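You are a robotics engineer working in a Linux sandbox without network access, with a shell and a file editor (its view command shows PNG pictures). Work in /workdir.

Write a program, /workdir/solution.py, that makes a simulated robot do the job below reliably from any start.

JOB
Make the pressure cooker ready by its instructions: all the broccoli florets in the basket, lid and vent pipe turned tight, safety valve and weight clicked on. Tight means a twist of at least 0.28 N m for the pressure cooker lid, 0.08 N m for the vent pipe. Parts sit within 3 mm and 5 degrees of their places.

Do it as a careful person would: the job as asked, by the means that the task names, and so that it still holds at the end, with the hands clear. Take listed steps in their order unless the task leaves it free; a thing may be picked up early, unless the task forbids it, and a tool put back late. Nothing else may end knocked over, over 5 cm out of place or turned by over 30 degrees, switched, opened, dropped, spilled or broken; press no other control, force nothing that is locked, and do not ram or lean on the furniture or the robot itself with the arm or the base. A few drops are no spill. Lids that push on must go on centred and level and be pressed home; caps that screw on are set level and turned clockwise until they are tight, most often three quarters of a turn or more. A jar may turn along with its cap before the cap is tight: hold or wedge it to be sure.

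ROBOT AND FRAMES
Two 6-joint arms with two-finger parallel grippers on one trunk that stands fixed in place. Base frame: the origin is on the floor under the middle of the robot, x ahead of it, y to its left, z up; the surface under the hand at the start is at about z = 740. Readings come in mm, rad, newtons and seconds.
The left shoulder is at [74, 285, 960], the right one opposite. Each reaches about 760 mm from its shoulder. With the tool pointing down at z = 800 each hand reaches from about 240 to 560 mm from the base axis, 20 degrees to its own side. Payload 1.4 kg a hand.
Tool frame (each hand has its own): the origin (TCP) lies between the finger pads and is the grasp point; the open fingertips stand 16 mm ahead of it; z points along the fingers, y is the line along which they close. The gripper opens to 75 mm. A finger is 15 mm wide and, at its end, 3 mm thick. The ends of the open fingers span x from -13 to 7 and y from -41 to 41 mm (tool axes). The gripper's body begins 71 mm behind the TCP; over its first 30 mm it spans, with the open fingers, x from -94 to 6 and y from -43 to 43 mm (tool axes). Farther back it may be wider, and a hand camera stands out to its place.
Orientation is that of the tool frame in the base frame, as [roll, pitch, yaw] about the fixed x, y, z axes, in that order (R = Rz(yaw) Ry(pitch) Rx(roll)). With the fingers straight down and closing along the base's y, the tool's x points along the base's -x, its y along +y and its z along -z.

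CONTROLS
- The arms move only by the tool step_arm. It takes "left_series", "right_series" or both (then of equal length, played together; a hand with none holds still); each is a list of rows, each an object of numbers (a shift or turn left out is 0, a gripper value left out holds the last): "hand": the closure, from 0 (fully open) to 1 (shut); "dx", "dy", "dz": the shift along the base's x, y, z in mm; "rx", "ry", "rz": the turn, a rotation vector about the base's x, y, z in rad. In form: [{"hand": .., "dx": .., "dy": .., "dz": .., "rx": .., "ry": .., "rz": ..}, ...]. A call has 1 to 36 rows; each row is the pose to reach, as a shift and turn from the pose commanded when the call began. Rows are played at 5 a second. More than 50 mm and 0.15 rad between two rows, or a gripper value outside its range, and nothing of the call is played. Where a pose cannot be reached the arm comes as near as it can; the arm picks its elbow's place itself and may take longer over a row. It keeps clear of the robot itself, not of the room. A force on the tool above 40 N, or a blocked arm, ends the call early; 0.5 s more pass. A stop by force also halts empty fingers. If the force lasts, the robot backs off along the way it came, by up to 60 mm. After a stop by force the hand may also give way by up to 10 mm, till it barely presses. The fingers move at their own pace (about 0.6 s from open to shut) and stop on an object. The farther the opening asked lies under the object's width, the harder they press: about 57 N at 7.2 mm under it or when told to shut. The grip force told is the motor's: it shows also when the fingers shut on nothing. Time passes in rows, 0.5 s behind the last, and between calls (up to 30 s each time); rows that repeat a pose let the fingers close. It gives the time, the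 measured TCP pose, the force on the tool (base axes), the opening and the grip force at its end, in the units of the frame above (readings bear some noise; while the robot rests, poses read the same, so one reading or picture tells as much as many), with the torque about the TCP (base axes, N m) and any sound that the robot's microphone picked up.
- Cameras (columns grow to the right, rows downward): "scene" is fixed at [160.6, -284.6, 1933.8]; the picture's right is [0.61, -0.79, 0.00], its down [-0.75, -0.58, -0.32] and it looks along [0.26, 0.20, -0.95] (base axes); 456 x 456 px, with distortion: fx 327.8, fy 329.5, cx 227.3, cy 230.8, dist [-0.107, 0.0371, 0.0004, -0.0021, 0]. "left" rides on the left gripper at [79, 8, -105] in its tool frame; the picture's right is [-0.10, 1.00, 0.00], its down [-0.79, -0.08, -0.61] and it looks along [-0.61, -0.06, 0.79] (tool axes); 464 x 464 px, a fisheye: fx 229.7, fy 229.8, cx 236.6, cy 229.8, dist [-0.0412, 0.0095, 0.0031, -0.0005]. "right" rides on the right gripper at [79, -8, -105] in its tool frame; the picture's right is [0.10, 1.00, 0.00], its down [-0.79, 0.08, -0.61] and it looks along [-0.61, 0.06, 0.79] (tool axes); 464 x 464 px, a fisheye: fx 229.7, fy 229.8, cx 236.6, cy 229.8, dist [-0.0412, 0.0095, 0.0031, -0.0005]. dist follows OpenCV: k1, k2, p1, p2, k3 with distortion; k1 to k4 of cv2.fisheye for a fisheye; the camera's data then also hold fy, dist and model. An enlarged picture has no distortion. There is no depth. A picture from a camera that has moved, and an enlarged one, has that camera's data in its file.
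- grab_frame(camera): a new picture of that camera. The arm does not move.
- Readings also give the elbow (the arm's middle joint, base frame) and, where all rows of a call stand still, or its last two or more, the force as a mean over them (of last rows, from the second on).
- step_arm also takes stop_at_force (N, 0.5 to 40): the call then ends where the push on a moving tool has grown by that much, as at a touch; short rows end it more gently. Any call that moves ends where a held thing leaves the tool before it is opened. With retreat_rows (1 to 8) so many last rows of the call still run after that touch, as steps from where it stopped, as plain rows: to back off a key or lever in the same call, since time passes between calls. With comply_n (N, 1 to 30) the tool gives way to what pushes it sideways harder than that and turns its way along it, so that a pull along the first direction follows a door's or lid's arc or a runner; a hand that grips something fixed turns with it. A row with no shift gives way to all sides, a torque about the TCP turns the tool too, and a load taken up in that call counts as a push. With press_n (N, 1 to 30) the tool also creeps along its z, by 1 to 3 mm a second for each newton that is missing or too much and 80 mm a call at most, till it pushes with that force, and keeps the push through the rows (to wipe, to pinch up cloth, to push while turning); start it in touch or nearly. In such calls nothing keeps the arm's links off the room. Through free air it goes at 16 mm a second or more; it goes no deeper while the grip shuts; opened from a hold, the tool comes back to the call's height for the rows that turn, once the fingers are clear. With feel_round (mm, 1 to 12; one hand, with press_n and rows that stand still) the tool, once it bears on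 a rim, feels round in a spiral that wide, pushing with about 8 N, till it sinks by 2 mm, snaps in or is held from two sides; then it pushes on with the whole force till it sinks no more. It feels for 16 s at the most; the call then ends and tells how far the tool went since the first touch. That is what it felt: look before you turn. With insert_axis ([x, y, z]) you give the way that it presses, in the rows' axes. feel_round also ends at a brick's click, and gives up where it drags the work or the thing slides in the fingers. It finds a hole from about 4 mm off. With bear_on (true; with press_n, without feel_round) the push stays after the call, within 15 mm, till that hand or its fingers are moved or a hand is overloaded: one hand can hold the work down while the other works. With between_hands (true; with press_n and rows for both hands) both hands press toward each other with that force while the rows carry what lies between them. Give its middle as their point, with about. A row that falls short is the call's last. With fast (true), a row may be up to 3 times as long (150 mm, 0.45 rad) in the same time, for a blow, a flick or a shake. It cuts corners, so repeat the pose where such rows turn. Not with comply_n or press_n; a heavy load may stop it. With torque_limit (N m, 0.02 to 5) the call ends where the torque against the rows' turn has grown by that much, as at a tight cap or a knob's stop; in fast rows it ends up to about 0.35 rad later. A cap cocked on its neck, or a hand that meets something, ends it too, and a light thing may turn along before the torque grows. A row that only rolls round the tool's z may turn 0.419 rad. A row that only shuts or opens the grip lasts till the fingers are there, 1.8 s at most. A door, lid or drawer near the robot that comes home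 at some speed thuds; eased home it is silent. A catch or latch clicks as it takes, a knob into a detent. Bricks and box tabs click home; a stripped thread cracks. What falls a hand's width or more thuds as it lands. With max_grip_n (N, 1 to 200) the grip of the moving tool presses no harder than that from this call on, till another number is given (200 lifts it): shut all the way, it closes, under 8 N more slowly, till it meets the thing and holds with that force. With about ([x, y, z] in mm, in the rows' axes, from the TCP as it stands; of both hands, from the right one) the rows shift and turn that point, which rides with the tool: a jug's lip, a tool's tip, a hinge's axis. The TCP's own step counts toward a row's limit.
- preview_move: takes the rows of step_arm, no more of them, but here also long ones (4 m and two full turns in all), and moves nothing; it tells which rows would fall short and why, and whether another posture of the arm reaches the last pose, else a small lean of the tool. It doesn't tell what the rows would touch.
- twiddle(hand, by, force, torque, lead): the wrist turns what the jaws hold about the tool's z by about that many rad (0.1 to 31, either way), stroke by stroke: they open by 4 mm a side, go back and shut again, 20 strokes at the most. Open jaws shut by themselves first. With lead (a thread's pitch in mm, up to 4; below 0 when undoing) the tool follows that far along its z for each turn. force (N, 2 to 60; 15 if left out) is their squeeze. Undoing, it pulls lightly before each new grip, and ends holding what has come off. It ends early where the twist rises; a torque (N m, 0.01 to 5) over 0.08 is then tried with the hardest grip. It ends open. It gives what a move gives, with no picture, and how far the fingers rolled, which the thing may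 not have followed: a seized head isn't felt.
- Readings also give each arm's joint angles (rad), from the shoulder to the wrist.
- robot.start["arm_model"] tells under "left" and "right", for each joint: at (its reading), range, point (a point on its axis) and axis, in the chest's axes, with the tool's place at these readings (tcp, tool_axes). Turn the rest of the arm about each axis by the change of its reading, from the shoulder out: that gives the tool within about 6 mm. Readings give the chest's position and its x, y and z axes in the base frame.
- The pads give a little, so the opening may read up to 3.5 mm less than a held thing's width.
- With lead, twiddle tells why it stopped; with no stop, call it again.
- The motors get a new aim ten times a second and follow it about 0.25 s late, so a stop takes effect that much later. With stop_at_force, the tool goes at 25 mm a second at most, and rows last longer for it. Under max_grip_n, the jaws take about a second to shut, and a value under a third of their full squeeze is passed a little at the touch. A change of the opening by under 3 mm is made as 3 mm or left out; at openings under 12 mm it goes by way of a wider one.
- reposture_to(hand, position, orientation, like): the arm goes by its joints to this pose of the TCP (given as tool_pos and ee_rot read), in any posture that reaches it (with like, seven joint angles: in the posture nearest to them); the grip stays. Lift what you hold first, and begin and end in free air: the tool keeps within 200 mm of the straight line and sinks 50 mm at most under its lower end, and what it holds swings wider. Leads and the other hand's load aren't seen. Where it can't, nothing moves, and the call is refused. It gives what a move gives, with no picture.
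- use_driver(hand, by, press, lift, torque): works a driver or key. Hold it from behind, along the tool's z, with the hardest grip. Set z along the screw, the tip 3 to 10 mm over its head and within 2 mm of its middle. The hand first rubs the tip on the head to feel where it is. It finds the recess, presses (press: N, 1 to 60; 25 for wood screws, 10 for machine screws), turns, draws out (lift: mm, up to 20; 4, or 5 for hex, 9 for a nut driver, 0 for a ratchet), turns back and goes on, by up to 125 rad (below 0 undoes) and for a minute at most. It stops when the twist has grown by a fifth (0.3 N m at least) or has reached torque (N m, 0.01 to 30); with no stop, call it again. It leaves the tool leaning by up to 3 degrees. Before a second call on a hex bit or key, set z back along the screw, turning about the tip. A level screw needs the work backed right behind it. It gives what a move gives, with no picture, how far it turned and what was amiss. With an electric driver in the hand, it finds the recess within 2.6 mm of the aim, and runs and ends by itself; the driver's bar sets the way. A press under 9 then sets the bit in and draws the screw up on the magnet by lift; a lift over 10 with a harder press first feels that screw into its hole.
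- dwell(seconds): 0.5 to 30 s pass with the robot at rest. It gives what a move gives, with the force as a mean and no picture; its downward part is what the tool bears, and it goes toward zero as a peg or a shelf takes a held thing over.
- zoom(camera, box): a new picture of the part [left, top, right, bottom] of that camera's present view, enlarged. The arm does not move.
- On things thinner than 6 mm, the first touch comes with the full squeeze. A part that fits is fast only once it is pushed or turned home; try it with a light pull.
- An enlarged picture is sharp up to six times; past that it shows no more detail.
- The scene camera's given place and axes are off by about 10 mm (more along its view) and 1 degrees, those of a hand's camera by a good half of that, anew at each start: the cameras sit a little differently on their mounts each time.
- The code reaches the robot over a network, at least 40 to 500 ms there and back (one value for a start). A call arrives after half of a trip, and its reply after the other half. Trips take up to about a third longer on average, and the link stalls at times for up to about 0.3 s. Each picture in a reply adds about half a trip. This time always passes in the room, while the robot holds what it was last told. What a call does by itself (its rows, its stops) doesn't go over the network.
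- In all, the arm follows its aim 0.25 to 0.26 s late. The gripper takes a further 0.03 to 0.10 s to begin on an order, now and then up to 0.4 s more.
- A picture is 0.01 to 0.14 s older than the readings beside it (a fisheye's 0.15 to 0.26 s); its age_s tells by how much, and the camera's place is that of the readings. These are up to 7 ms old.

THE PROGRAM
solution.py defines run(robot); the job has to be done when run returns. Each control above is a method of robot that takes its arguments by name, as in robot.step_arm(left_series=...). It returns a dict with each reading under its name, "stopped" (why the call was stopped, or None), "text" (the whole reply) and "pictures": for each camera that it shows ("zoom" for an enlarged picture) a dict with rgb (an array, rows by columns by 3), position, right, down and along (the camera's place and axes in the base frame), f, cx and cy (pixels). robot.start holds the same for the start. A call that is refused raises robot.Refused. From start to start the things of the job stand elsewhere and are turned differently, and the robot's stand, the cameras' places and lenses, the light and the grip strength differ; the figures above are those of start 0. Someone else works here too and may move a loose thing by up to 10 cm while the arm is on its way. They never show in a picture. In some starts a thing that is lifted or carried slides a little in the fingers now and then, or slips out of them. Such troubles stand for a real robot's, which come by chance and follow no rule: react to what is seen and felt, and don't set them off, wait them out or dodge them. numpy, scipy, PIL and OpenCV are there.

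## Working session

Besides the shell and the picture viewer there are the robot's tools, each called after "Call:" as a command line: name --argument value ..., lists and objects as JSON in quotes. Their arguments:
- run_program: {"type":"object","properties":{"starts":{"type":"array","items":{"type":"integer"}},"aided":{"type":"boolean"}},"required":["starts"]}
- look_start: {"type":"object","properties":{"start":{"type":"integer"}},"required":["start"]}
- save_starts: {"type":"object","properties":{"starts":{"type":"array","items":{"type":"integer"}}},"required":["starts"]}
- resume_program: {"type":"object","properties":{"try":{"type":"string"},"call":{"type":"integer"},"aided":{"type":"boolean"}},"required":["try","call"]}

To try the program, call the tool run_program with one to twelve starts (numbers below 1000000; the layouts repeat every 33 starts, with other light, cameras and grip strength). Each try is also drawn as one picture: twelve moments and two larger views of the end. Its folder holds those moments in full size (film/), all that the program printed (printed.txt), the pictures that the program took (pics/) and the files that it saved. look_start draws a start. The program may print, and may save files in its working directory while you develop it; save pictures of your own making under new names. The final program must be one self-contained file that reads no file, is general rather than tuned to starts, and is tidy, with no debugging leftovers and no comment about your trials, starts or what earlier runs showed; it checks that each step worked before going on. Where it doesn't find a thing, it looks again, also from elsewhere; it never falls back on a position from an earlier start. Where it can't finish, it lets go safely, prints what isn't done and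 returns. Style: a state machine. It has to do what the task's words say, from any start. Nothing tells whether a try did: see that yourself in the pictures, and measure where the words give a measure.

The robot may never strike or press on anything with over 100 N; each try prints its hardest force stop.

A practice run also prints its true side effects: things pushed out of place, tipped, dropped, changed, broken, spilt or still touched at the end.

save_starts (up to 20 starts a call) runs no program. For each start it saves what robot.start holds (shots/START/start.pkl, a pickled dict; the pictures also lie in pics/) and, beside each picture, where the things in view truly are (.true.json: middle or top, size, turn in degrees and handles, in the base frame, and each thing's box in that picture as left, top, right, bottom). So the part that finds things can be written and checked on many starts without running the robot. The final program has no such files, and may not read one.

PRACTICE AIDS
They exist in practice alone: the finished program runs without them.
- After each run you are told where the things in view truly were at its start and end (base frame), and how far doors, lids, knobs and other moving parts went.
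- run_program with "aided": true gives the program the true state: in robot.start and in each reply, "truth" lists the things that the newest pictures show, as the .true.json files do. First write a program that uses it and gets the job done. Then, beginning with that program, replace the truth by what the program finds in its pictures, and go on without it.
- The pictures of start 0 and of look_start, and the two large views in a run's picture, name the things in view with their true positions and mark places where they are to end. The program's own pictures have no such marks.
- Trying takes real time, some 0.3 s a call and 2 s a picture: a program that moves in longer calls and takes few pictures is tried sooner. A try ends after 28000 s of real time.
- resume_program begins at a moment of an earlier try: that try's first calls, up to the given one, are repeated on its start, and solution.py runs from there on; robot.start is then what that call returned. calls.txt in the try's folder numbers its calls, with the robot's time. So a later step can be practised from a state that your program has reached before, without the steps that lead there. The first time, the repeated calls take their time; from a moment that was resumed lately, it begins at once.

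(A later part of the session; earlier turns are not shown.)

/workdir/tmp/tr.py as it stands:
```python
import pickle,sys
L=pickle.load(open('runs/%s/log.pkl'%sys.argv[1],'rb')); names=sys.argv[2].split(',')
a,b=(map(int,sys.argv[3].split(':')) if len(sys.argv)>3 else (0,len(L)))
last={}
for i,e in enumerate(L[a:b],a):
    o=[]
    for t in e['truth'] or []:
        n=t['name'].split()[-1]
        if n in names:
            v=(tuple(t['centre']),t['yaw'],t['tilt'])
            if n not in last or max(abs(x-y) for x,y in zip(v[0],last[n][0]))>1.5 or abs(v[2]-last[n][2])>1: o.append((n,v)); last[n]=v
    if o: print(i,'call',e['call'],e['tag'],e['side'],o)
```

```bash
cd /workdir && grep -n -B9 -A7 "^Trouble" runs/043_start22/debug.txt | cut -d- -f2- | sed 's/  */ /g' | cut -c1-160; echo; grep -n -B8 -A8 "^Trouble" runs/043_start52/debug.txt | cut -d- -f2- | sed 's/  */ /g' | cut -c1-160; python3 tmp/tr.py 043_start22 holder 0:200
```

```text
 #95 pipe s0.66 v1.00 at [390.5 23.2 747.7] tilt [0.4 0.2] d [-0. 0.4 0.1] true [399.0, 23.0, 764.0] y140 t0 err [-8.4 0.3 -0.3]
 #95 pipe s0.66 v1.00 at [390.5 23.2 747.7] tilt [0.4 0.2] d [-0. 0.4 0.1] true [399.0, 23.0, 764.0] y140 t0 err [-8.4 0.3 -0.3]
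 #95 pipe s0.66 v1.00 at [390.5 23.2 747.7] tilt [0.4 0.2] d [-0. 0.4 0.1] true [399.0, 23.0, 764.0] y140 t0 err [-8.4 0.3 -0.3]
 #95 pipe s0.66 v1.00 at [390.5 23.2 747.7] tilt [0.4 0.2] d [ 0. -0. -0.] true [399.0, 23.0, 764.0] y140 t0 err [-8.4 0.3 -0.3]
 shut 7.5 force 53.0 moved [-0.4 0.1 -0.5] F [-0.3 1. 0.4]
 #96 pipe s0.68 v0.76 at [390.6 24. 775.4] tilt [0.4 0.1] d [ 0.2 -0.2 0.6] true [399.0, 23.0, 791.0] y140 t0 err [-8.3 1. 0.4]
 #96 pipe s0.68 v0.76 at [390.6 24. 775.5] tilt [0.3 0.1] d [-1.5 1.2 0.7] true [399.0, 23.0, 791.0] y140 t0 err [-8.3 1.1 0.5]
 #96 pipe s0.68 v0.76 at [390.6 24. 775.3] tilt [0.4 0. ] d [ 1.8 -1.6 0.5] true [399.0, 23.0, 791.0] y140 t0 err [-8.2 1. 0.3]
 #97 lid s0.06 v0.93 at [380.1 240.5 844.4] tilt [ 0. -0.2] d [-2.6 3.2 -0.1] true [377.0, 293.0, 874.0] y56 t0 err [ 3.2 -52.6 -0.6]
256:Trouble: the lid is not where it was.
== recover call 351 cpu 58
 shut 7.5 force 53.2 moved [-0.1 0. 0. ] F [ 2.1 -0.2 1.1]
 #98 pipe s0.46 v0.76 at [489.3 348.1 767.3] tilt [-0.3 0.1] d [-0. 0. 0.1] true [498.0, 345.0, 784.0] y171 t1 err [-8.8 3.1 -0.7]
 #98 pipe s0.46 v0.76 at [489.3 348.1 767.4] tilt [-0.5 0.1] d [-2.1 0.4 0. ] true [498.0, 345.0, 784.0] y171 t1 err [-8.8 3.1 -0.6]
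 #98 pipe s0.46 v0.76 at [489.3 348.1 767.2] tilt [-0.2 0.1] d [ 2. -0.3 -0.1] true [498.0, 345.0, 784.0] y171 t1 err [-8.7 3.1 -0.8]
 #99 lid s0.10 v0.97 at [371.3 243.9 842. ] tilt [0.5 0.2] d [-11.5 6.6 -2.6] true [377.0, 293.0, 874.0] y56 t0 err [ -5.5 -49. -3. ]
 #100 lid s0.56 v0.98 at [368.5 294.1 844.2] tilt [0.2 0. ] d [ 1.5 0.1 -2.6] true [377.0, 293.0, 874.0] y56 t0 err [-8.4 1.1 -0.8]

 #94 pipe s0.63 v1.00 at [381.6 -27.6 760.6] tilt [-39.2 39.7] d [-1.2 0.7 1.8] true [367.0, -17.0, 755.0] y135 t102 err [3.6 0.5 2.1]
 #94 pipe s0.63 v1.00 at [381.7 -27.7 760.7] tilt [-39.2 39.7] d [-0. 0. 0.] true [367.0, -17.0, 755.0] y135 t102 err [3.7 0.4 2. ]
 shut 7.4 force 58.8 moved [-0.3 0.4 0. ] F [ 1.3 -0.4 0.2]
 #95 pipe s0.68 v0.46 at [381.4 -26.9 788.2] tilt [-40.3 39.6] d [ 0.7 -0.3 0.1] true [366.0, -17.0, 784.0] y135 t99 err [4.1 1.2 1.6]
 #95 pipe s0.58 v0.38 at [379. -25.1 792.5] tilt [-38.6 39. ] d [-1.7 1.6 2.4] true [366.0, -17.0, 784.0] y135 t99 err [2.3 2.8 3.9]
 #95 pipe s0.70 v0.45 at [381.1 -26.7 788.2] tilt [-40.3 39.7] d [ 0.6 -0.2 2.1] true [366.0, -17.0, 784.0] y135 t99 err [3.9 1.4 1.6]
 #95 pipe s0.65 v0.51 at [381.9 -28.4 785.3] tilt [-40. 40.8] d [ 1.8 -2.4 2.1] true [366.0, -17.0, 784.0] y135 t99 err [4.7 0. 0.1]
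 route merit -24.105843113227706 [21.6 26.8] [356.5 370.5 799.5]
241:Trouble: the left arm finds no clear way.
== recover call 376 cpu 69
 shut 7.4 force 58.7 moved [-0. -0. 0.1] F [ 1.1 -0.4 -0.5]
 #96 pipe s0.66 v0.47 at [382.2 -5.2 776.2] tilt [ 8.2 10.6] d [ 0.1 -0.1 -0.3] true [382.0, -6.0, 791.0] y-130 t13 err [2.4 3.8 0.8]
 #96 pipe s0.66 v0.47 at [382.1 -5.3 775.5] tilt [ 8.2 10.9] d [ 1.4 1.4 -1.1] true [382.0, -6.0, 791.0] y-130 t13 err [2.4 3.8 0. ]
 #96 pipe s0.66 v0.47 at [382.2 -5.2 776.6] tilt [ 8.1 10.5] d [-1.2 -1.6 0. ] true [382.0, -6.0, 791.0] y-130 t13 err [2.4 3.8 1.2]
 #96 pipe s0.51 v0.39 at [379. -8.7 776.4] tilt [13.8 17.2] d [ 0.2 0.4 -0.7] true [382.0, -6.0, 791.0] y-130 t13 err [0.9 2.1 0.2]
 #97 lid s0.55 v0.94 at [387.7 195.3 843.2] tilt [0.8 0.5] d [-0.1 -0.2 -1.6] true [386.0, 195.0, 874.0] y-89 t0 err [ 2.2 0.5 -1.8]
 lid [ 0. 0. 103.6] 0.9325958530281514 -88.10051141866315
0 call 3 look_around left [('holder', ((410.0, 360.0, 744.0), -90.0, 0))]
93 call 332 put_pipe right [('holder', ((416.0, 384.0, 744.0), -93.0, 0))]
94 call 341 put_pipe left [('holder', ((418.0, 387.0, 744.0), -94.0, 0))]
```

```bash
cd /workdir && ls dev dev/src && wc -l dev/src/*.py && cat dev/mk.sh dev/build.sh
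```

```text
dev:
base.py
build.sh
cam.py
dbg.py
e1.py
e10.py
e11.py
e12.py
e13.py
e14.py
e2.py
e3.py
e4.py
e5.py
e6.py
e7.py
e8.py
e9.py
fingercal.py
geo.py
ld.py
lg.sh
mk.sh
mont.py
plot.py
prof.py
refit.py
see.py
src
st.py
sub.py
why.py

dev/src:
00_head.py
10_geom.py
20_kin.py
30_view.py
35_fit.py
40_parts.py
45_things.py
50_arm.py
55_calib.py
57_search.py
60_plan.py
70_bench.py
80_job.py
    21 dev/src/00_head.py
   115 dev/src/10_geom.py
   118 dev/src/20_kin.py
    94 dev/src/30_view.py
   195 dev/src/35_fit.py
   111 dev/src/40_parts.py
   413 dev/src/45_things.py
   283 dev/src/50_arm.py
    54 dev/src/55_calib.py
   208 dev/src/57_search.py
   167 dev/src/60_plan.py
   331 dev/src/70_bench.py
   536 dev/src/80_job.py
  2646 total
#!/bin/bash
# mk.sh [stop_state|-] [resume pickle] : development build
cd /workdir; { [ -n "$1" ] && [ "$1" != - ] && echo "STOP_AT[0]='$1'"; [ -n "$2" ] && echo "RESUME[0]='$(realpath $2)'"; true; } > tmp/opt.py
dev/build.sh dev/dbg.py tmp/opt.py $3
#!/bin/bash
cd /workdir; cat dev/src/*.py "$@" > solution.py; python3 -m py_compile solution.py
```

```bash
cd /workdir && cat dev/src/80_job.py
```

```text
# ---------------------------------------------------------------- the job's states

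TRIVET_SEAT, BASKET_SEAT, RING_SEAT, LID_SEAT = 5.0, 30.0, 110.0, 108.0
PIPE_SEAT, VALVE_SEAT, WEIGHT_SEAT = STUD - 9.5 * UP, SOCKET - 7 * UP, STUD + 6 * UP
STEPS = {"put_trivet": "trivet in the pot", "put_basket": "basket on the trivet", "put_florets": "florets in the basket",
         "put_ring": "sealing ring on the pot", "put_lid": "lid on the pot", "tighten_lid": "lid turned tight",
         "put_pipe": "vent pipe turned tight", "put_valve": "safety valve clicked on", "put_weight": "weight clicked on"}
SECOND_LOOKS = rad([0, 70, 70])
MISHAPS, MOST_TROUBLES = (Trouble, ArithmeticError, IndexError, ValueError, cv2.error), 8


class Job(Bench):
    """Each state does a step, checks it and names the state that comes next."""

    def __init__(self, robot):
        super().__init__(robot)
        self.troubles, self.undone = collections.Counter(), list(STEPS)
        self.way, self.pot_placed, self.aboard, self.greens = None, False, {}, np.zeros((0, 2))

    def next_step(self, done=None):
        self.undone = [step for step in self.undone if step != done]
        return self.undone[0] if self.undone else "finish"

    def look_around(self):
        self.survey((0, 8, -8)[sum(self.troubles.values()) % 3])
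        return "draw_lid"

    def draw_lid(self):
        """Pull a far lid within reach while the pot is not yet under the arm."""
        arm, lid = self.left, self.lid
        for _ in range(6):
            farther = shifted(lid.frame, 15 * toward(arm.reach.bearing(lid.place)))
            if arm.reach.distance(lid.place) < 640 or taking_effort(arm, lid, farther, self.room(lid)) < np.inf:
                return "clear_way"
            self.pull_lid_nearer()
        raise Trouble("the lid does not come within reach")

    def loose(self):
        return [thing for thing in self.things[1:] if thing.frame is not None and not self.over_pot(thing)]

    def clear_way(self):
        """Set aside what stands in the pot's way, or could not be taken once the pot is in its place."""
        self.way, in_the_way = plan_way(self.pot, self.left.reach.foot, self.chart, self.loose())
        pot, lid = Pot(), Lid()
        pot.frame = pose([*self.way[-1], TABLE], turn(self.left.reach.bearing(self.way[-1]) * UP))
        lid.frame = raised(pot.frame, LID_SEAT)
        cooker = np.vstack([pot.obstacles(), lid.obstacles()]) + [0, 0, 0, 14, 0]
        for thing in self.loose():
            room = self.room(thing, self.pot, *self.aboard)
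            free, beside = (min(taking_effort(arm, thing, thing.frame, one) for arm in self.arms)
                            for one in (room, Room(self.chart, [room.posts, cooker])))
            if thing not in in_the_way and beside > free + 6 and thing.stuck < 2:
                in_the_way.append(thing)
            if beside > free + 1: print("   shadow", thing.name, free, beside)
        print("   way", self.way[-1], self.left.reach.distance(self.way[-1]), [one.name for one in in_the_way])
        keep_off = np.vstack([[[*point, SOLID, 100, 0] for point in self.way], [*self.way[-1], SOLID, 145, 0], cooker])
        for thing in in_the_way:
            thing.stuck += 1
            self.fetch(thing, keep_off=keep_off)
            thing.stuck = 0
        return "slide_pot"

    def slide_pot(self):
        """Slide the pot along its way, by its brim or else by the knob of its tight lid."""
        arm, pot = self.left, self.pot
        handle = self.lid if self.lid in self.aboard else pot
        grips, drawbacks, _ = (np.array(part) for part in zip(*handle.grips()))
        grips = (spun(np.eye(4), ALL_ROUND)[:, None] @ grips).reshape(-1, 4, 4)
        for attempt in range(7):
            self.pot_placed = flat_distance(pot.place, self.way[-1]) < 14 + 4 * attempt
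            if self.pot_placed:
                return self.next_step()
            way = self.way[min(np.argmin(np.linalg.norm(self.way - pot.place[:2], axis=1)) + 1, len(self.way) - 1):]
            swing = 0.0 if self.aboard else wrap(2 * (arm.reach.bearing(way[-1]) - heading(pot.frame[:, 0]))) / 2
            frames = np.array([handle.frame] + [
                shifted(turned(handle.frame, turn(share * swing * UP)), [*(point - pot.place[:2]), 0])
                for point, share in zip(way, np.linspace(0, 1, len(way) + 1)[1:])])
            tools = frames[:, None] @ grips
            costs = effort(arm, tools, self.room(pot, *self.aboard), handle.opening)
            costs[0] = effort(arm, tools[0], self.room(pot, handle), handle.opening)
            reached = np.sum(np.cumsum(costs, 0) < np.inf, 0)
            pulling = np.mean(np.sum(unit(np.diff(frames[:, :2, 3], axis=0))[:, None]
                                     * unit(tools[1:, :, :2, 3] - frames[1:, None, :2, 3]), 2), 0)
            total = (costs[0] + np.mean(np.where(costs < np.inf, costs, 25), 0) + np.tile(drawbacks, len(ALL_ROUND))
                     - 4 * pulling * (handle is pot) + np.where(reached > 1, 0, np.inf))
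            best = total.argmin()
            if total[best] == np.inf:
                raise Trouble("the pot is out of reach")
            if self.grasp(arm, handle, tools[0, best]):
                self.drag_pot(frames[:reached[best]] @ inverse(frames[0]) @ arm.tool)
        raise Trouble("the pot does not come to its place")

    def drag_pot(self, tools):
        """Pull the pot along, make up for its lag, ease the strain and see where it has got to."""
        arm, pot = self.left, self.pot
        hold = inverse(arm.tool) @ pot.frame
        arm.follow(list(tools), 60.0)
        lag = (tools[-1] - arm.tool)[:3, 3] * [1, 1, 0]
        for share in (1, -0.7):
            arm.steer(shifted(arm.tool, share * lag), 40.0)
        frame = arm.tool @ hold
        self.let_go(arm, arm.held.release, 60)
        self.move_pot(frame)
        if self.lid in self.aboard:
            self.look_at_lid()
        else:
            self.move_pot(pot.find_turn([self.look_into_pot(15)], pot.frame))

    def stow(self, thing):
        """Note that a thing rides with the pot from now on."""
        self.aboard[thing] = inverse(self.pot.frame) @ thing.frame

    def move_pot(self, frame):
        self.pot.frame = frame
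        for thing, local in self.aboard.items():
            thing.frame = frame @ local

    def over_pot(self, thing):
        """Whether a thing is in or on the pot. What lies on the table may be under its brim."""
        return thing.frame is not None and (flat_distance(thing.place, self.pot.place)
                                            < (self.lid.radius if thing.place[2] > TABLE + 50 else 78))

    def handiest(self, tools, room, opening, turn_by=0.0):
        """Of those poses, one that suits the left arm and is turned by about that angle from its present one."""
        angles = np.array([gap(tool, self.left.tool)[1] for tool in tools])
        return tools[np.argmin(effort(self.left, tools, room, opening) + 3 * np.abs(angles - turn_by))]

    def look_down(self, place, turn_by=0.0):
        """A picture from straight over that place."""
        arm, room = self.left, self.room()
        tool = self.handiest(spun(pose(place), ALL_ROUND) @ grip([60, 0, 0], 85, 0), room, FULL_OPENING, turn_by)
        self.use(arm)
        arm.travel(arm.drawn_in(tool), room, FULL_OPENING)
        return arm.view()

    def look_into_pot(self, spread=8, turn_by=0.0):
        """A picture from over the pot's middle, with the pot measured in it."""
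        for _ in range(3):
            view = self.look_down(self.pot.middle, turn_by)
            frame = self.pot.measure(view, spread)
            if frame is not None:
                self.move_pot(frame)
                return view
            spread = 15
            self.search(self.left, self.pot)
            self.move_pot(self.pot.frame)
        raise Trouble("the pot cannot be made out")

    def find_in_pot(self, thing, height, spread):
        """Measure a round thing that should lie at that height in the pot, if need be from several sides."""
        for turn_by in SECOND_LOOKS:
            view = self.look_into_pot(turn_by=turn_by)
            thing.frame = shifted(thing.frame, (self.pot.place[2] + height - thing.place[2]) * UP)
            frame = thing.measure(view, 15 if turn_by else spread, seated=True)
            if frame is not None:
                thing.frame = frame
                return inverse(self.pot.frame) @ frame
        thing.frame = None
        raise Trouble("the %s is not in the pot" % thing.name)

    def sight_pot(self, mark):
        """Measure the pot past the thing in the left hand, by its own rim or by a thing that lies on it."""
        view = self.left.view()
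        self.check_hold(self.left, view)
        frame = mark.measure(view.past(self.left.held), 5, seated=True)
        if frame is None:
            raise Trouble("the pot is not where it was")
        self.move_pot(frame if mark is self.pot else shifted(self.pot.frame, (frame[:3, 3] - mark.place) * [1, 1, 0]))

    def bring_to_pot(self, thing, seats, drop):
        """Set a thing on one of those seats in the pot's frame, letting go that high over it."""
        arm, pot = self.left, self.pot
        self.fetch(thing, pot.frame @ raised(seats, max(drop, 0)))
        seat = raised(inverse(pot.frame) @ self.easiest(arm, pot.frame @ raised(seats, drop)), -drop)
        depth = max(pot.top - seat[2, 3], 10)
        arm.travel(arm.drawn_in(pot.frame @ raised(seat, depth + 14) @ inverse(arm.hold)), self.room())
        for _ in range(3):
            self.sight_pot(pot)
            goal = pot.frame @ raised(seat, depth + 8)
            miss = flat_distance(apply(inverse(goal), thing.place), (0, 0))
            arm.settle(goal @ inverse(arm.hold), 40.0)
            if miss < 1.2:
                break
        if depth > 20:
            arm.settle(pot.frame @ raised(seat, depth / 2) @ inverse(arm.hold), 40.0)
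        return self.leave_in_pot(thing, pot.frame @ raised(seat, drop) @ inverse(arm.hold))

    def leave_in_pot(self, thing, tool):
        arm = self.left
        arm.line(tool, 25.0, stop_at_force=14)
        if arm.opening < thing.width[0] or gap(arm.tool, tool)[0] > 8:
            raise Trouble("the %s did not get to its seat" % thing.name)
        tool = arm.tool
        self.let_go(arm, thing.release, self.under_brim(tool))
        return tool

    def under_brim(self, tool):
        """How far the tool has to rise to be clear of the pot."""
        return max(self.pot.place[2] + self.pot.top + 35 - tool[2, 3], 30)

    def nudge(self, thing, tool, shift, drop):
        """Take a seated thing again, where it was let go if that is known, and shift it a little."""
        arm = self.left
        if tool is None:
            tools = (thing.stances(raised(thing.frame, max(drop, 0)))[:, None]
                     @ np.array([one for one, _, unfitness in thing.grips() if not unfitness])).reshape(-1, 4, 4)
            tool = tools[effort(arm, tools, self.room(thing), thing.release).argmin()]
        arm.travel(arm.drawn_in(raised(tool, self.under_brim(tool))), self.room(thing), thing.release)
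        arm.settle(raised(tool, 1 if drop < 0 else -0.5), 50.0)
        arm.shut(thing.squeeze)
        arm.held, arm.hold, arm.origin = thing, inverse(arm.tool) @ thing.frame, None
        tool = shifted(arm.tool, shift)
        arm.steer(raised(arm.tool, 4), 20.0)
        arm.settle(raised(tool, 4), 20.0, 0.4)
        return self.leave_in_pot(thing, raised(tool, -1 if drop < 0 else 0.5))

    def put_in_pot(self, thing, height, drop, play):
        """Seat a round thing in the pot, and shift it until it is seen to be in the middle, within that play."""
        seats = spun(pose(height * UP), ALL_ROUND)
        tool = None if self.over_pot(thing) else self.bring_to_pot(thing, seats, drop)
        for _ in range(5):
            local = self.find_in_pot(thing, height, 15 if tool is None else 5)
            print("   seated", thing.name, local[:3, 3], np.degrees(tilt_of(local)))
            if norm(local[:2, 3]) < play and tilt_of(local) < rad(3) and abs(local[2, 3] - height) < 6:
                return self.stow(thing)
            if norm(local[:2, 3]) > 7:
                tool = self.bring_to_pot(thing, seats, drop)
            else:
                tool = self.nudge(thing, tool, -self.pot.frame[:3, :2] @ local[:2, 3], drop)
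        raise Trouble("the %s does not sit in the middle of the pot" % thing.name)

    def put_trivet(self):
        self.put_in_pot(self.trivet, TRIVET_SEAT, -1.0, 1.9)
        return self.next_step("put_trivet")

    def put_basket(self):
        self.put_in_pot(self.basket, BASKET_SEAT, -1.0, 1.6)
        return self.next_step("put_basket")

    def greens_in_basket(self):
        """The points of a 2 mm grid in the pot's frame at which the basket shows broccoli."""
        view = self.look_into_pot()
        grid = np.mgrid[-70:71:2, -70:71:2, BASKET_SEAT + 24:BASKET_SEAT + 25].T.reshape(-1, 3)
        grid = grid[np.hypot(grid[:, 0], grid[:, 1]) < 64]
        tint = tints(view.sample(view.sharp, view.project(apply(self.pot.frame, grid)))) - self.left.table_tint
        return grid[Floret.coloured(tint), :2]

    def put_florets(self):
        floret = next((one for one in self.florets if one not in self.aboard), None)
        if floret is None:
            self.put_in_pot(self.basket, BASKET_SEAT, -1.0, 1.9)
            return self.next_step("put_florets")
        if not self.over_pot(floret):
            slots = spun(np.eye(4), rad(np.arange(0, 360, 6))) @ pose([-28, 0, BASKET_SEAT + 3])
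            crowding = np.array([np.sum(np.linalg.norm(self.greens - slot[:2, 3], axis=1) < 27) for slot in slots])
            self.bring_to_pot(floret, slots[crowding < crowding.min() + 10], 23.0)
            floret.frame = raised(floret.frame, -23)
        before, self.greens = self.greens, self.greens_in_basket()
        print("   greens", len(self.greens) * 4)
        if 4 * (len(self.greens) - len(before)) < Floret.area[0]:
            floret.frame, floret.fitted = None, False
            raise Trouble("the floret is not in the basket")
        self.stow(floret)
        return "put_florets"

    def put_ring(self):
        self.aboard.pop(self.ring, None)
        self.put_in_pot(self.ring, RING_SEAT, 2.5, 2.4)
        return self.next_step("put_ring")

    def put_lid(self):
        if not self.over_pot(self.lid):
            self.lower_lid()
        before = self.pot.frame
        self.lid.level = before[2, 3] + LID_SEAT
        self.lid.frame = shifted(self.lid.frame, (self.lid.level - self.lid.place[2]) * UP)
        self.look_at_lid()
        local = inverse(before) @ self.lid.frame
        if norm(local[:2, 3]) < 6 and local[2, 3] < LID_SEAT + 4.5 and tilt_of(local) < rad(2.5):
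            return self.next_step("put_lid")
        self.move_pot(before)
        self.fetch(self.lid, keep_off=self.pot.obstacles())
        raise Trouble("the lid lay askew")

    def lower_lid(self):
        arm, pot, lid = self.left, self.pot, self.lid
        seats = spun(pose(LID_SEAT * UP), ALL_ROUND)
        self.fetch(lid, pot.frame @ seats)
        seat = inverse(pot.frame) @ self.easiest(arm, pot.frame @ seats)
        tool = pot.frame @ raised(seat, 35) @ inverse(arm.hold)
        aside = np.array([shifted(tool, side * tool[:3, 1]) for side in (-120, 120)])
        arm.travel(aside[np.argmin(effort(arm, aside, self.room(), lid.release))], self.room())
        self.sight_pot(self.ring)
        arm.travel(pot.frame @ raised(seat, 30) @ inverse(arm.hold), self.room())
        self.check_hold(arm)
        arm.settle(pot.frame @ raised(seat, 16) @ inverse(arm.hold), 30.0, 0.6)
        arm.line(pot.frame @ raised(seat, -2) @ inverse(arm.hold), 12.0, stop_at_force=14)
        height = apply(inverse(pot.frame), (arm.tool @ arm.hold)[:3, 3])[2]
        print("   lid down at", height, arm.force, arm.stopped)
        if arm.opening < lid.width[0] or height > LID_SEAT + 14:
            raise Trouble("the lid does not go down over the rim")
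        self.let_go(arm, lid.release)

    def look_at_lid(self):
        """Measure the lid on the pot from above."""
        lid, pot = self.lid, self.pot
        for _ in range(3):
            view = self.look_down(lid.middle + 20 * UP)
            frame = lid.measure(view, 12)
            if frame is not None:
                frame = lid.find_turn([view], frame)
                swing = heading(frame[:, 0]) - heading((pot.frame @ self.aboard[lid])[:, 0]) if lid in self.aboard else 0.0
                self.move_pot(shifted(turned(pot.frame, turn(swing * UP)), (frame[:3, 3] - pot.place) * [1, 1, 0]))
                lid.frame = frame
                print("   lid", lid.place - self.pot.place, np.degrees(tilt_of(lid.frame)), np.degrees(heading(lid.frame[:, 0])))
                return
            self.search(self.left, lid)
        raise Trouble("the lid cannot be made out")

    def wound_back(self, thing, opening):
        """The upright grip on a thing that leaves the wrist most room to turn it clockwise, and that room."""
        arm = self.left
        tools = spun(levelled(thing.frame), rad(np.arange(0, 360, 5))) @ thing.grip(0)
        free = effort(arm, tools, self.room(thing), opening) < np.inf
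        room = np.array([np.argmin(np.r_[np.roll(free, -index - 1)[::-1], False]) for index in range(len(free))])
        if room.max() < 6:
            raise Trouble("there is no room to turn the " + thing.name)
        return tools[room.argmax()], rad(5) * (room.max() - 1)

    def tighten(self, thing, torque, press, step, least_turn, most_turn):
        """Turn a thing clockwise, stroke by stroke, until it twice resists with that torque. True if it does.

        Resistance before the least turn counts only once it has been met with three separate grips.
        """
        arm, last, jams = self.left, thing.wound + most_turn, 0
        for _ in range(30):
            tool, room = self.wound_back(thing, thing.opening)
            if not self.grasp(arm, thing, tool):
                raise Trouble("the %s is not where it was" % thing.name)
            frame = thing.frame
            made = arm.twist(thing.place, room - rad(15), step, press_n=press, torque_limit=torque)
            print("   twisted", np.degrees(made), np.degrees(room), np.degrees(thing.wound + made))
            if "torque" in str(arm.stopped):
                firmer = 1.0 if thing.wound + made > least_turn else 1.3
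                made += arm.twist(thing.place, rad(15), rad(1.5), press_n=press, torque_limit=firmer * torque)
                print("   again", np.degrees(made))
            jams = jams + 1 if "torque" in str(arm.stopped) else 0
            self.let_go(arm, thing.release, 30)
            thing.frame, thing.wound = spun(frame, [-made])[0], thing.wound + made
            if jams >= (1 if thing.wound > least_turn else 3):
                return True
            if thing.wound > last:
                break
        return False

    def tighten_lid(self):
        if not any(self.tighten(self.lid, torque, 28, rad(4), rad(70), rad(240)) for torque in (0.45, 0.36)):
            self.lid.wound = 0.0
            raise Trouble("the lid does not get tight")
        self.look_at_lid()
        self.stow(self.lid)
        return self.next_step("tighten_lid")

    def sight_lid(self, *covers):
        frame = self.lid.measure(self.left.view().past(*covers), 8)
        if frame is None:
            raise Trouble("the lid is not where it was")
        self.lid.frame = frame

    def line_up(self, thing, mark, edges, mouth):
        """Hold a fitting over the mouth of its seat, by pictures that show both it and a mark on the lid.

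        Mark and mouth are frames on the lid. Gives the fitting's frame at the mouth.
        """
        arm, lid = self.left, self.lid
        height = 1.6 * (thing.radius + 4)
        arm.travel(lid.frame @ raised(mouth, height) @ inverse(arm.hold), self.room())
        thing.frame = arm.tool @ arm.hold
        self.sight_lid(thing)
        for attempt in range(6):
            view = arm.close_view(apply(lid.frame @ mouth, 0.8 * height * UP), 22 + thing.radius)
            self.check_hold(arm, view)
            found = fit(view.past(thing), edges, lid.frame @ mark, leeway(2.5, 0.4, 0.004, 0.15), 3)
            if found.score > 0.27 and found.seen > 0.3:
                swing = heading(apply(inverse(lid.frame), found.place)) - heading(mark[:3, 3])
                lid.frame = spun(lid.frame, [swing])[0]
                lid.frame = shifted(lid.frame, found.place - (lid.frame @ mark)[:3, 3])
            miss = inverse(lid.frame @ mouth) @ thing.frame
            print("   miss", miss[:3, 3], np.degrees(miss[:2, 2]), round(found.score, 2))
            if norm(miss[:2, 3]) < 0.7 + 0.15 * attempt and tilt_of(miss) < rad(1.5):
                break
            arm.steer(lid.frame @ raised(mouth, height) @ inverse(arm.hold), 20.0)
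        return lid.frame @ mouth

    def put_on_lid(self, thing, mark, edges, mouth):
        """Fetch a fitting and slide it onto its seat, of which the mouth is a point on the lid."""
        arm, lid, depth = self.left, self.lid, thing.depth
        mouths = spun(pose(mouth), ALL_ROUND)
        self.fetch(thing, lid.frame @ raised(mouths, -depth))
        clicks = arm.clicks
        mouth = raised(inverse(lid.frame) @ self.easiest(arm, lid.frame @ raised(mouths, -depth)), depth)
        for attempt in range(4):
            goal = self.line_up(thing, mark, edges, mouth)
            arm.settle(raised(goal, 3) @ inverse(arm.hold), 20.0, 0.6, 2)
            arm.lower(raised(goal, -depth) @ inverse(arm.hold))
            if attempt > 1:
                arm.play([arm.tool] * 3, press_n=8, feel_round=3)
            thing.frame = arm.tool @ arm.hold
            self.sight_lid(thing)
            self.check_hold(arm)
            local = apply(inverse(lid.frame @ mouth), thing.place)
            say(arm, "on lid %s" % local)
            if local[2] < -thing.least_depth and norm(local[:2]) < 3:
                thing.clicked = arm.clicks > clicks
                return self.let_go(arm, thing.release, 30)
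            arm.line(raised(arm.tool, 15), 20.0)
        raise Trouble("the %s does not go onto its seat" % thing.name)

    def sits_on_lid(self, thing, seat, above):
        """Whether a look from close by shows the fitting upright on that point of the lid, or up to so much above."""
        arm, lid = self.left, self.lid
        self.aboard.pop(thing, None)
        if not self.over_pot(thing):
            return False
        axes = levelled(thing.frame)[:3, :3]
        for turn_by in SECOND_LOOKS:
            thing.frame = pose(apply(lid.frame, seat), axes)
            tool = self.handiest(spun(thing.frame, ALL_ROUND) @ thing.grip(0), self.room(thing), thing.opening, turn_by)
            arm.travel(raised(tool, 36), self.room(), thing.opening)
            self.sight_lid()
            thing.frame = pose(apply(lid.frame, seat + above / 2 * UP), axes)
            view = arm.close_view(thing.middle, 30)
            found = max((fit(view, thing.seated_edges or thing.edges, frame, leeway(1.5, 1 + above / 2, 0.02, 0.2), 4, thing.pivot)
                         for frame in spun(thing.frame, thing.twists)), key=lambda one: one.score)
            local = apply(inverse(lid.frame), found.place) - seat
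            print("   sits", thing.name, local, np.degrees(tilt_of(found.frame)), round(found.score, 2))
            if found.score > thing.least_score and norm(local[:2]) < 3 and -3.5 < local[2] < above + 2.5:
                thing.frame, thing.level, thing.fitted = found.frame, apply(lid.frame, seat)[2] + above / 2, True
                self.stow(thing)
                return True
        if not thing.clicked and thing.wound < np.pi:
            thing.frame, thing.fitted = None, False
        return False

    def mount(self, thing, seat, above, mark, edges, mouth):
        """See to it that a fitting stands on its seat, or up to so much above it."""
        if not self.sits_on_lid(thing, seat, above) and not thing.clicked and thing.wound < np.pi:
            thing.wound = 0.0
            self.put_on_lid(thing, mark, edges, mouth)
            if not self.sits_on_lid(thing, seat, above):
                raise Trouble("the %s does not stand on its seat" % thing.name)

    def put_pipe(self):
        self.mount(self.pipe, PIPE_SEAT, 5, pose(STUD), stud_edges, STUD)
        if not self.tighten(self.pipe, 0.12, 5, rad(8), rad(950), rad(2000)):
            raise Trouble("the vent pipe does not get tight")
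        self.look_at_lid()
        if not self.sits_on_lid(self.pipe, PIPE_SEAT, 0):
            raise Trouble("the vent pipe is not screwed down")
        return self.next_step("put_pipe")

    def click_on(self, thing, seat):
        """Press a fitting home with the shut fingertips, and listen for its click."""
        arm = self.left
        tools = spun(levelled(thing.frame), ALL_ROUND) @ grip([1, 0, thing.top], FINGERTIP, 0)
        tool, clicks = self.handiest(tools, self.room(thing), 0.0), arm.clicks
        arm.travel(raised(tool, 14), self.room(), 0.0)
        arm.settle(raised(tool, 4), 20.0, 0.7)
        arm.line(tool, 10.0)
        for force in (20, 30, 30):
            arm.play([arm.tool] * 12, press_n=force)
            say(arm, "pressed")
            thing.clicked |= arm.clicks > clicks
            if thing.clicked:
                break
        arm.line(raised(tool, 15), 20.0)
        if not self.sits_on_lid(thing, seat, 0) or not thing.clicked:
            raise Trouble("the %s has not clicked on" % thing.name)

    def put_valve(self):
        self.mount(self.valve, VALVE_SEAT, 3, pose(SOCKET), socket_edges, SOCKET)
        self.click_on(self.valve, VALVE_SEAT)
        return self.next_step("put_valve")

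    def put_weight(self):
        pipe = pose(PIPE_SEAT, levelled(inverse(self.lid.frame) @ self.pipe.frame)[:3, :3])
        self.mount(self.weight, WEIGHT_SEAT, 4, pipe, pipe_edges, PIPE_SEAT + self.pipe.top * UP)
        self.click_on(self.weight, WEIGHT_SEAT)
        return self.next_step("put_weight")

    def recover(self):
        """Free the hands, see where the pot is now, and take up the work again, from the last part that is still loose."""
        for arm in self.arms:
            self.free_hand(arm)
        if self.chart is None:
            return "look_around"
        if self.next_step() == "tighten_lid" and not self.lid.wound:
            self.undone.insert(0, "put_lid")
        if "put_lid" not in self.undone:
            self.look_at_lid()
        elif not self.over_pot(self.lid):
            if not self.pot_placed:
                return "clear_way" if self.way is not None or self.troubles["put_trivet"] > 3 else "draw_lid"
            self.look_into_pot()
            if self.next_step() == "put_lid":
                self.undone.insert(0, "put_ring")
            if not self.over_pot(self.ring) and flat_distance(self.pot.place, self.way[-1]) > 25:
                return "clear_way"
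        crowded = (self.wanted in self.loose() and self.wanted.small and self.wanted.fitted
                   and flat_distance(self.wanted.place, self.pot.place) < CROWDED)
        return "clear_way" if crowded else self.next_step()

    def finish(self):
        """Bring the hands clear and tell how far the job has got."""
        for arm in self.arms:
            for step in (self.free_hand, self.leave_below, self.park):
                with contextlib.suppress(*MISHAPS):
                    step(arm)
        print("Not done: " + ", ".join(STEPS[step] for step in self.undone) if self.undone else "Done.")
        return None


def carry_out(job, state):
    while state is not None:
        try:
            state = getattr(job, state)()
        except MISHAPS as trouble:
            print("Trouble: %s." % trouble)
            job.troubles[job.next_step()] += 1
            state = "recover" if job.troubles[job.next_step()] < MOST_TROUBLES else "finish"


def run(robot):
    carry_out(Job(robot), "look_around")
```

```bash
cd /workdir && dev/mk.sh - && wc -l solution.py; cat dev/dbg.py; cat dev/lg.sh
```

```text
2767 solution.py


# ---- development only
import io, os, pickle, time
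np.set_printoptions(precision=1, suppress=True, linewidth=200)
LOG, TAG, TRUTH, CALLS = [], [''], {}, [0]
VERBOSE = 1
import builtins
_out = open('debug.txt', 'w')
def print(*a):
    builtins.print(*a, file=_out, flush=True)
    if a and isinstance(a[0], str) and a[0].startswith(('Not done', 'Done', '**', 'Trouble')): builtins.print(*a)
_call, _fit, _view = Arm.call, fit, Arm.view
def _logged_call(self, control, **arguments):
    reply = _call(self, control, **arguments)
    CALLS[0] += 1
    if reply.get('stopped'): print('   !! stopped', self.side, reply['stopped'])
    odd = [l for l in reply.get('text', '').split('\n') if l.strip() and not l.startswith(('stops so far', 'left_', 'right_', 'chest', 't:', 'taken', 'left joints', 'right joints', 'truth', 'head pan', 'stopped in')) and control not in ('zoom', 'grab_frame')]
    if odd: print('   ~~', odd)
    if 'pictures' in reply and len(reply['pictures']):
        p = dict(list(reply['pictures'].values())[0])
        p['rgb'] = cv2.imencode('.png', p['rgb'])[1]
        LOG.append(dict(tag=TAG[0], side=self.side, pic=p, tool=self.reading, mount=self.mount.copy(), errors=self.errors.copy(), opening=self.opening, t=reply.get('t'),
                        q=self.readings.get(self.side + '_joint angles'), truth=reply.get('truth'), fits=[], call=CALLS[0], tint=self.table_tint))
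    return reply
Arm.call = _logged_call
def _logged_view(self, box=None):
    view = _view(self, box); view.index = len(LOG) - 1
    return view
Arm.view = _logged_view
def true_near(view, frame, name):
    ts = [t for t in LOG[view.index]['truth'] or [] if name.replace('_', ' ').split()[-1] == t['name'].split()[-1]]
    return min(ts, key=lambda t: norm(np.array(t['centre']) - frame[:3, 3]), default=None)
def fit(view, model, guess, information, search=0.0, height=0.0):
    f = _fit(view, model, guess, information, search, height)
    if TAG[0] != 'look_around' and hasattr(view, 'index') and view.index < len(LOG):
        rows = model(apply(inverse(f.frame), view.eye)); u = view.project(apply(f.frame, rows[:, :3]))
        name = getattr(model, '__name__', '?').replace('_edges', '')
        LOG[view.index]['fits'].append(dict(name=name, pixels=u[view.shows(u)], score=f.score, frame=f.frame, guess=guess))
        if VERBOSE and (f.score > .45 or len(LOG[view.index]['fits']) < 2):
            t = true_near(view, f.frame, name)
            extra = ''
            if t:
                c = apply(f.frame, [0, 0, t['size'][2] / 2]); extra = 'true %s y%.0f t%.0f err %s' % (t['centre'], t['yaw'], t['tilt'], c - t['centre'])
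            print('   #%d %s s%.2f v%.2f at %s tilt %s d %s %s' % (view.index, name, f.score, f.seen, f.place, np.degrees(f.frame[:2, 2]), f.place - guess[:3, 3], extra))
    return f
def save_log():
    pickle.dump(LOG, open('log.pkl', 'wb'))
class _P(pickle.Pickler):
    def persistent_id(self, o):
        if o is self.robot: return 'robot'
        if isinstance(o, type) and globals().get(o.__name__) is o and o.__module__ == __name__: return o.__name__
class _U(pickle.Unpickler):
    def persistent_load(self, k): return self.robot if k == 'robot' else globals()[k]
def dump(robot, job, state):
    with open('state_%03d_%s.pkl' % (CALLS[0], state), 'wb') as f:
        p = _P(f); p.robot = robot; p.dump((job, state, CALLS[0]))
def resume(robot, path):
    u = _U(open(path, 'rb')); u.robot = robot
    job, state, CALLS[0] = u.load()
    print('   resume gap', gap(job.left.reading, pose(robot.start['left_tool_pos'], job.left.reading[:3, :3]))[0])
    job.left.readings.update({k: v for k, v in robot.start.items() if k.startswith(('left_', 'right_'))})
    state = RESUME[1] or state
    return job, state
def _wrap_state(name):
    method = getattr(Job, name)
    def state(self):
        TAG[0] = name; dump(self.left.robot, self, name)
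        print('==', name, 'call', CALLS[0], 'cpu %.0f' % time.process_time())
        if name == STOP_AT[0]: raise SystemExit
        return method(self)
    setattr(Job, name, state)
STOP_AT = [None]
for _n in [n for n, v in list(vars(Job).items()) if callable(v) and v.__code__.co_argcount == 1 and any(('"%s"' % n) in l for l in open('/workdir/dev/src/80_job.py'))]: _wrap_state(_n)
_plan_move = plan_move
def plan_move(thing, *a, **k):
    m = _plan_move(thing, *a, **k)
    if m is None: print('   plan', thing.name, None); return m
    print('   plan %s: %s cost %.1f lean %.0f roll %.0f spot %s' % (thing.name, m.arm.side, m.cost, np.degrees(np.arccos(-m.tool[2, 2])), np.degrees(m.arm.reach.posture(m.tool)[5]), m.spot and (m.spot[0][:3, 3], 'lying' * int(is_lying(m.spot[0])))))
    return m
_shut = Arm.shut
def _logged_shut(self, squeeze):
    a = self.tool; _shut(self, squeeze)
    print('   shut %.1f force %.1f moved %s F %s' % (self.opening, self.readings[self.side + '_gripper_force'], self.tool[:3, 3] - a[:3, 3], self.force))
Arm.shut = _logged_shut
_run = run
RESUME = [None, None]
def run(robot):
    try:
        if RESUME[0]:
            job, state = resume(robot, RESUME[0])
            if 'carry_out' in globals(): carry_out(job, state)
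            else:
                while state != 'stop': state = getattr(job, state)()
        else: _run(robot)
    except SystemExit: pass
    except Exception:
        import traceback; print(' ', traceback.format_exc()); print('**', traceback.format_exc()[-300:])
    finally: save_log()

_fm = Floret.measure
def _floret_measure(self, view, spread):
    f = _fm(self, view, spread)
    t = f is not None and true_near(view, f, 'floret')
    print('   #%d floret' % view.index, None if f is None else (f[:3, 3], round(np.degrees(heading(f[:, 0])))), t and (t['centre'], t['yaw'] + 90, t['tilt'], apply(inverse(f), t['centre'])))
    if f is not None: LOG[view.index]['fits'].append(dict(name='floret', pixels=view.project(apply(f, [(x, 0, 21) for x in range(-38, 13, 2)] + [(0, y, 21) for y in range(-23, 24, 2)])), score=1, frame=f))
    return f
Floret.measure = _floret_measure


def say(arm,tag):
    print('  ',tag,'z %.1f'%arm.tool[2,3],arm.tool[:2,3],'F',arm.force,'T',np.array(arm.readings[arm.side+'_wrist_torque'])*1000,'roll %.0f'%np.degrees(arm.reach.posture(arm.tool)[5]),'open %.1f'%arm.opening)
def truth(arm,*names):
    arm.view(); print('   truth',[(t['name'].split()[-1],t['centre'],t['yaw'],t['tilt']) for t in LOG[-1]['truth'] or [] if t['name'].split()[-1] in names])
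MOST_TROUBLES = 4
_call2 = Arm.call
def _capped(self, control, **a):
    if CALLS[0] > CAP[0]: print('** call cap'); raise SystemExit
    return _call2(self, control, **a)
CAP = [1000]
Arm.call = _capped
#!/bin/bash
# lg.sh RUN 'from-regex' [n] : debug log from there, one line per fit and picture
awk -v p="$2" '$0 ~ p {f=1} f' /workdir/runs/$1/debug.txt | awk '!($1 ~ /^#/ && s[$1]==$2){print} {s[$1]=$2}' | sed 's/  */ /g; s/; the commanded.*//' | cut -c1-${W:-170} | head -${3:-40}
```

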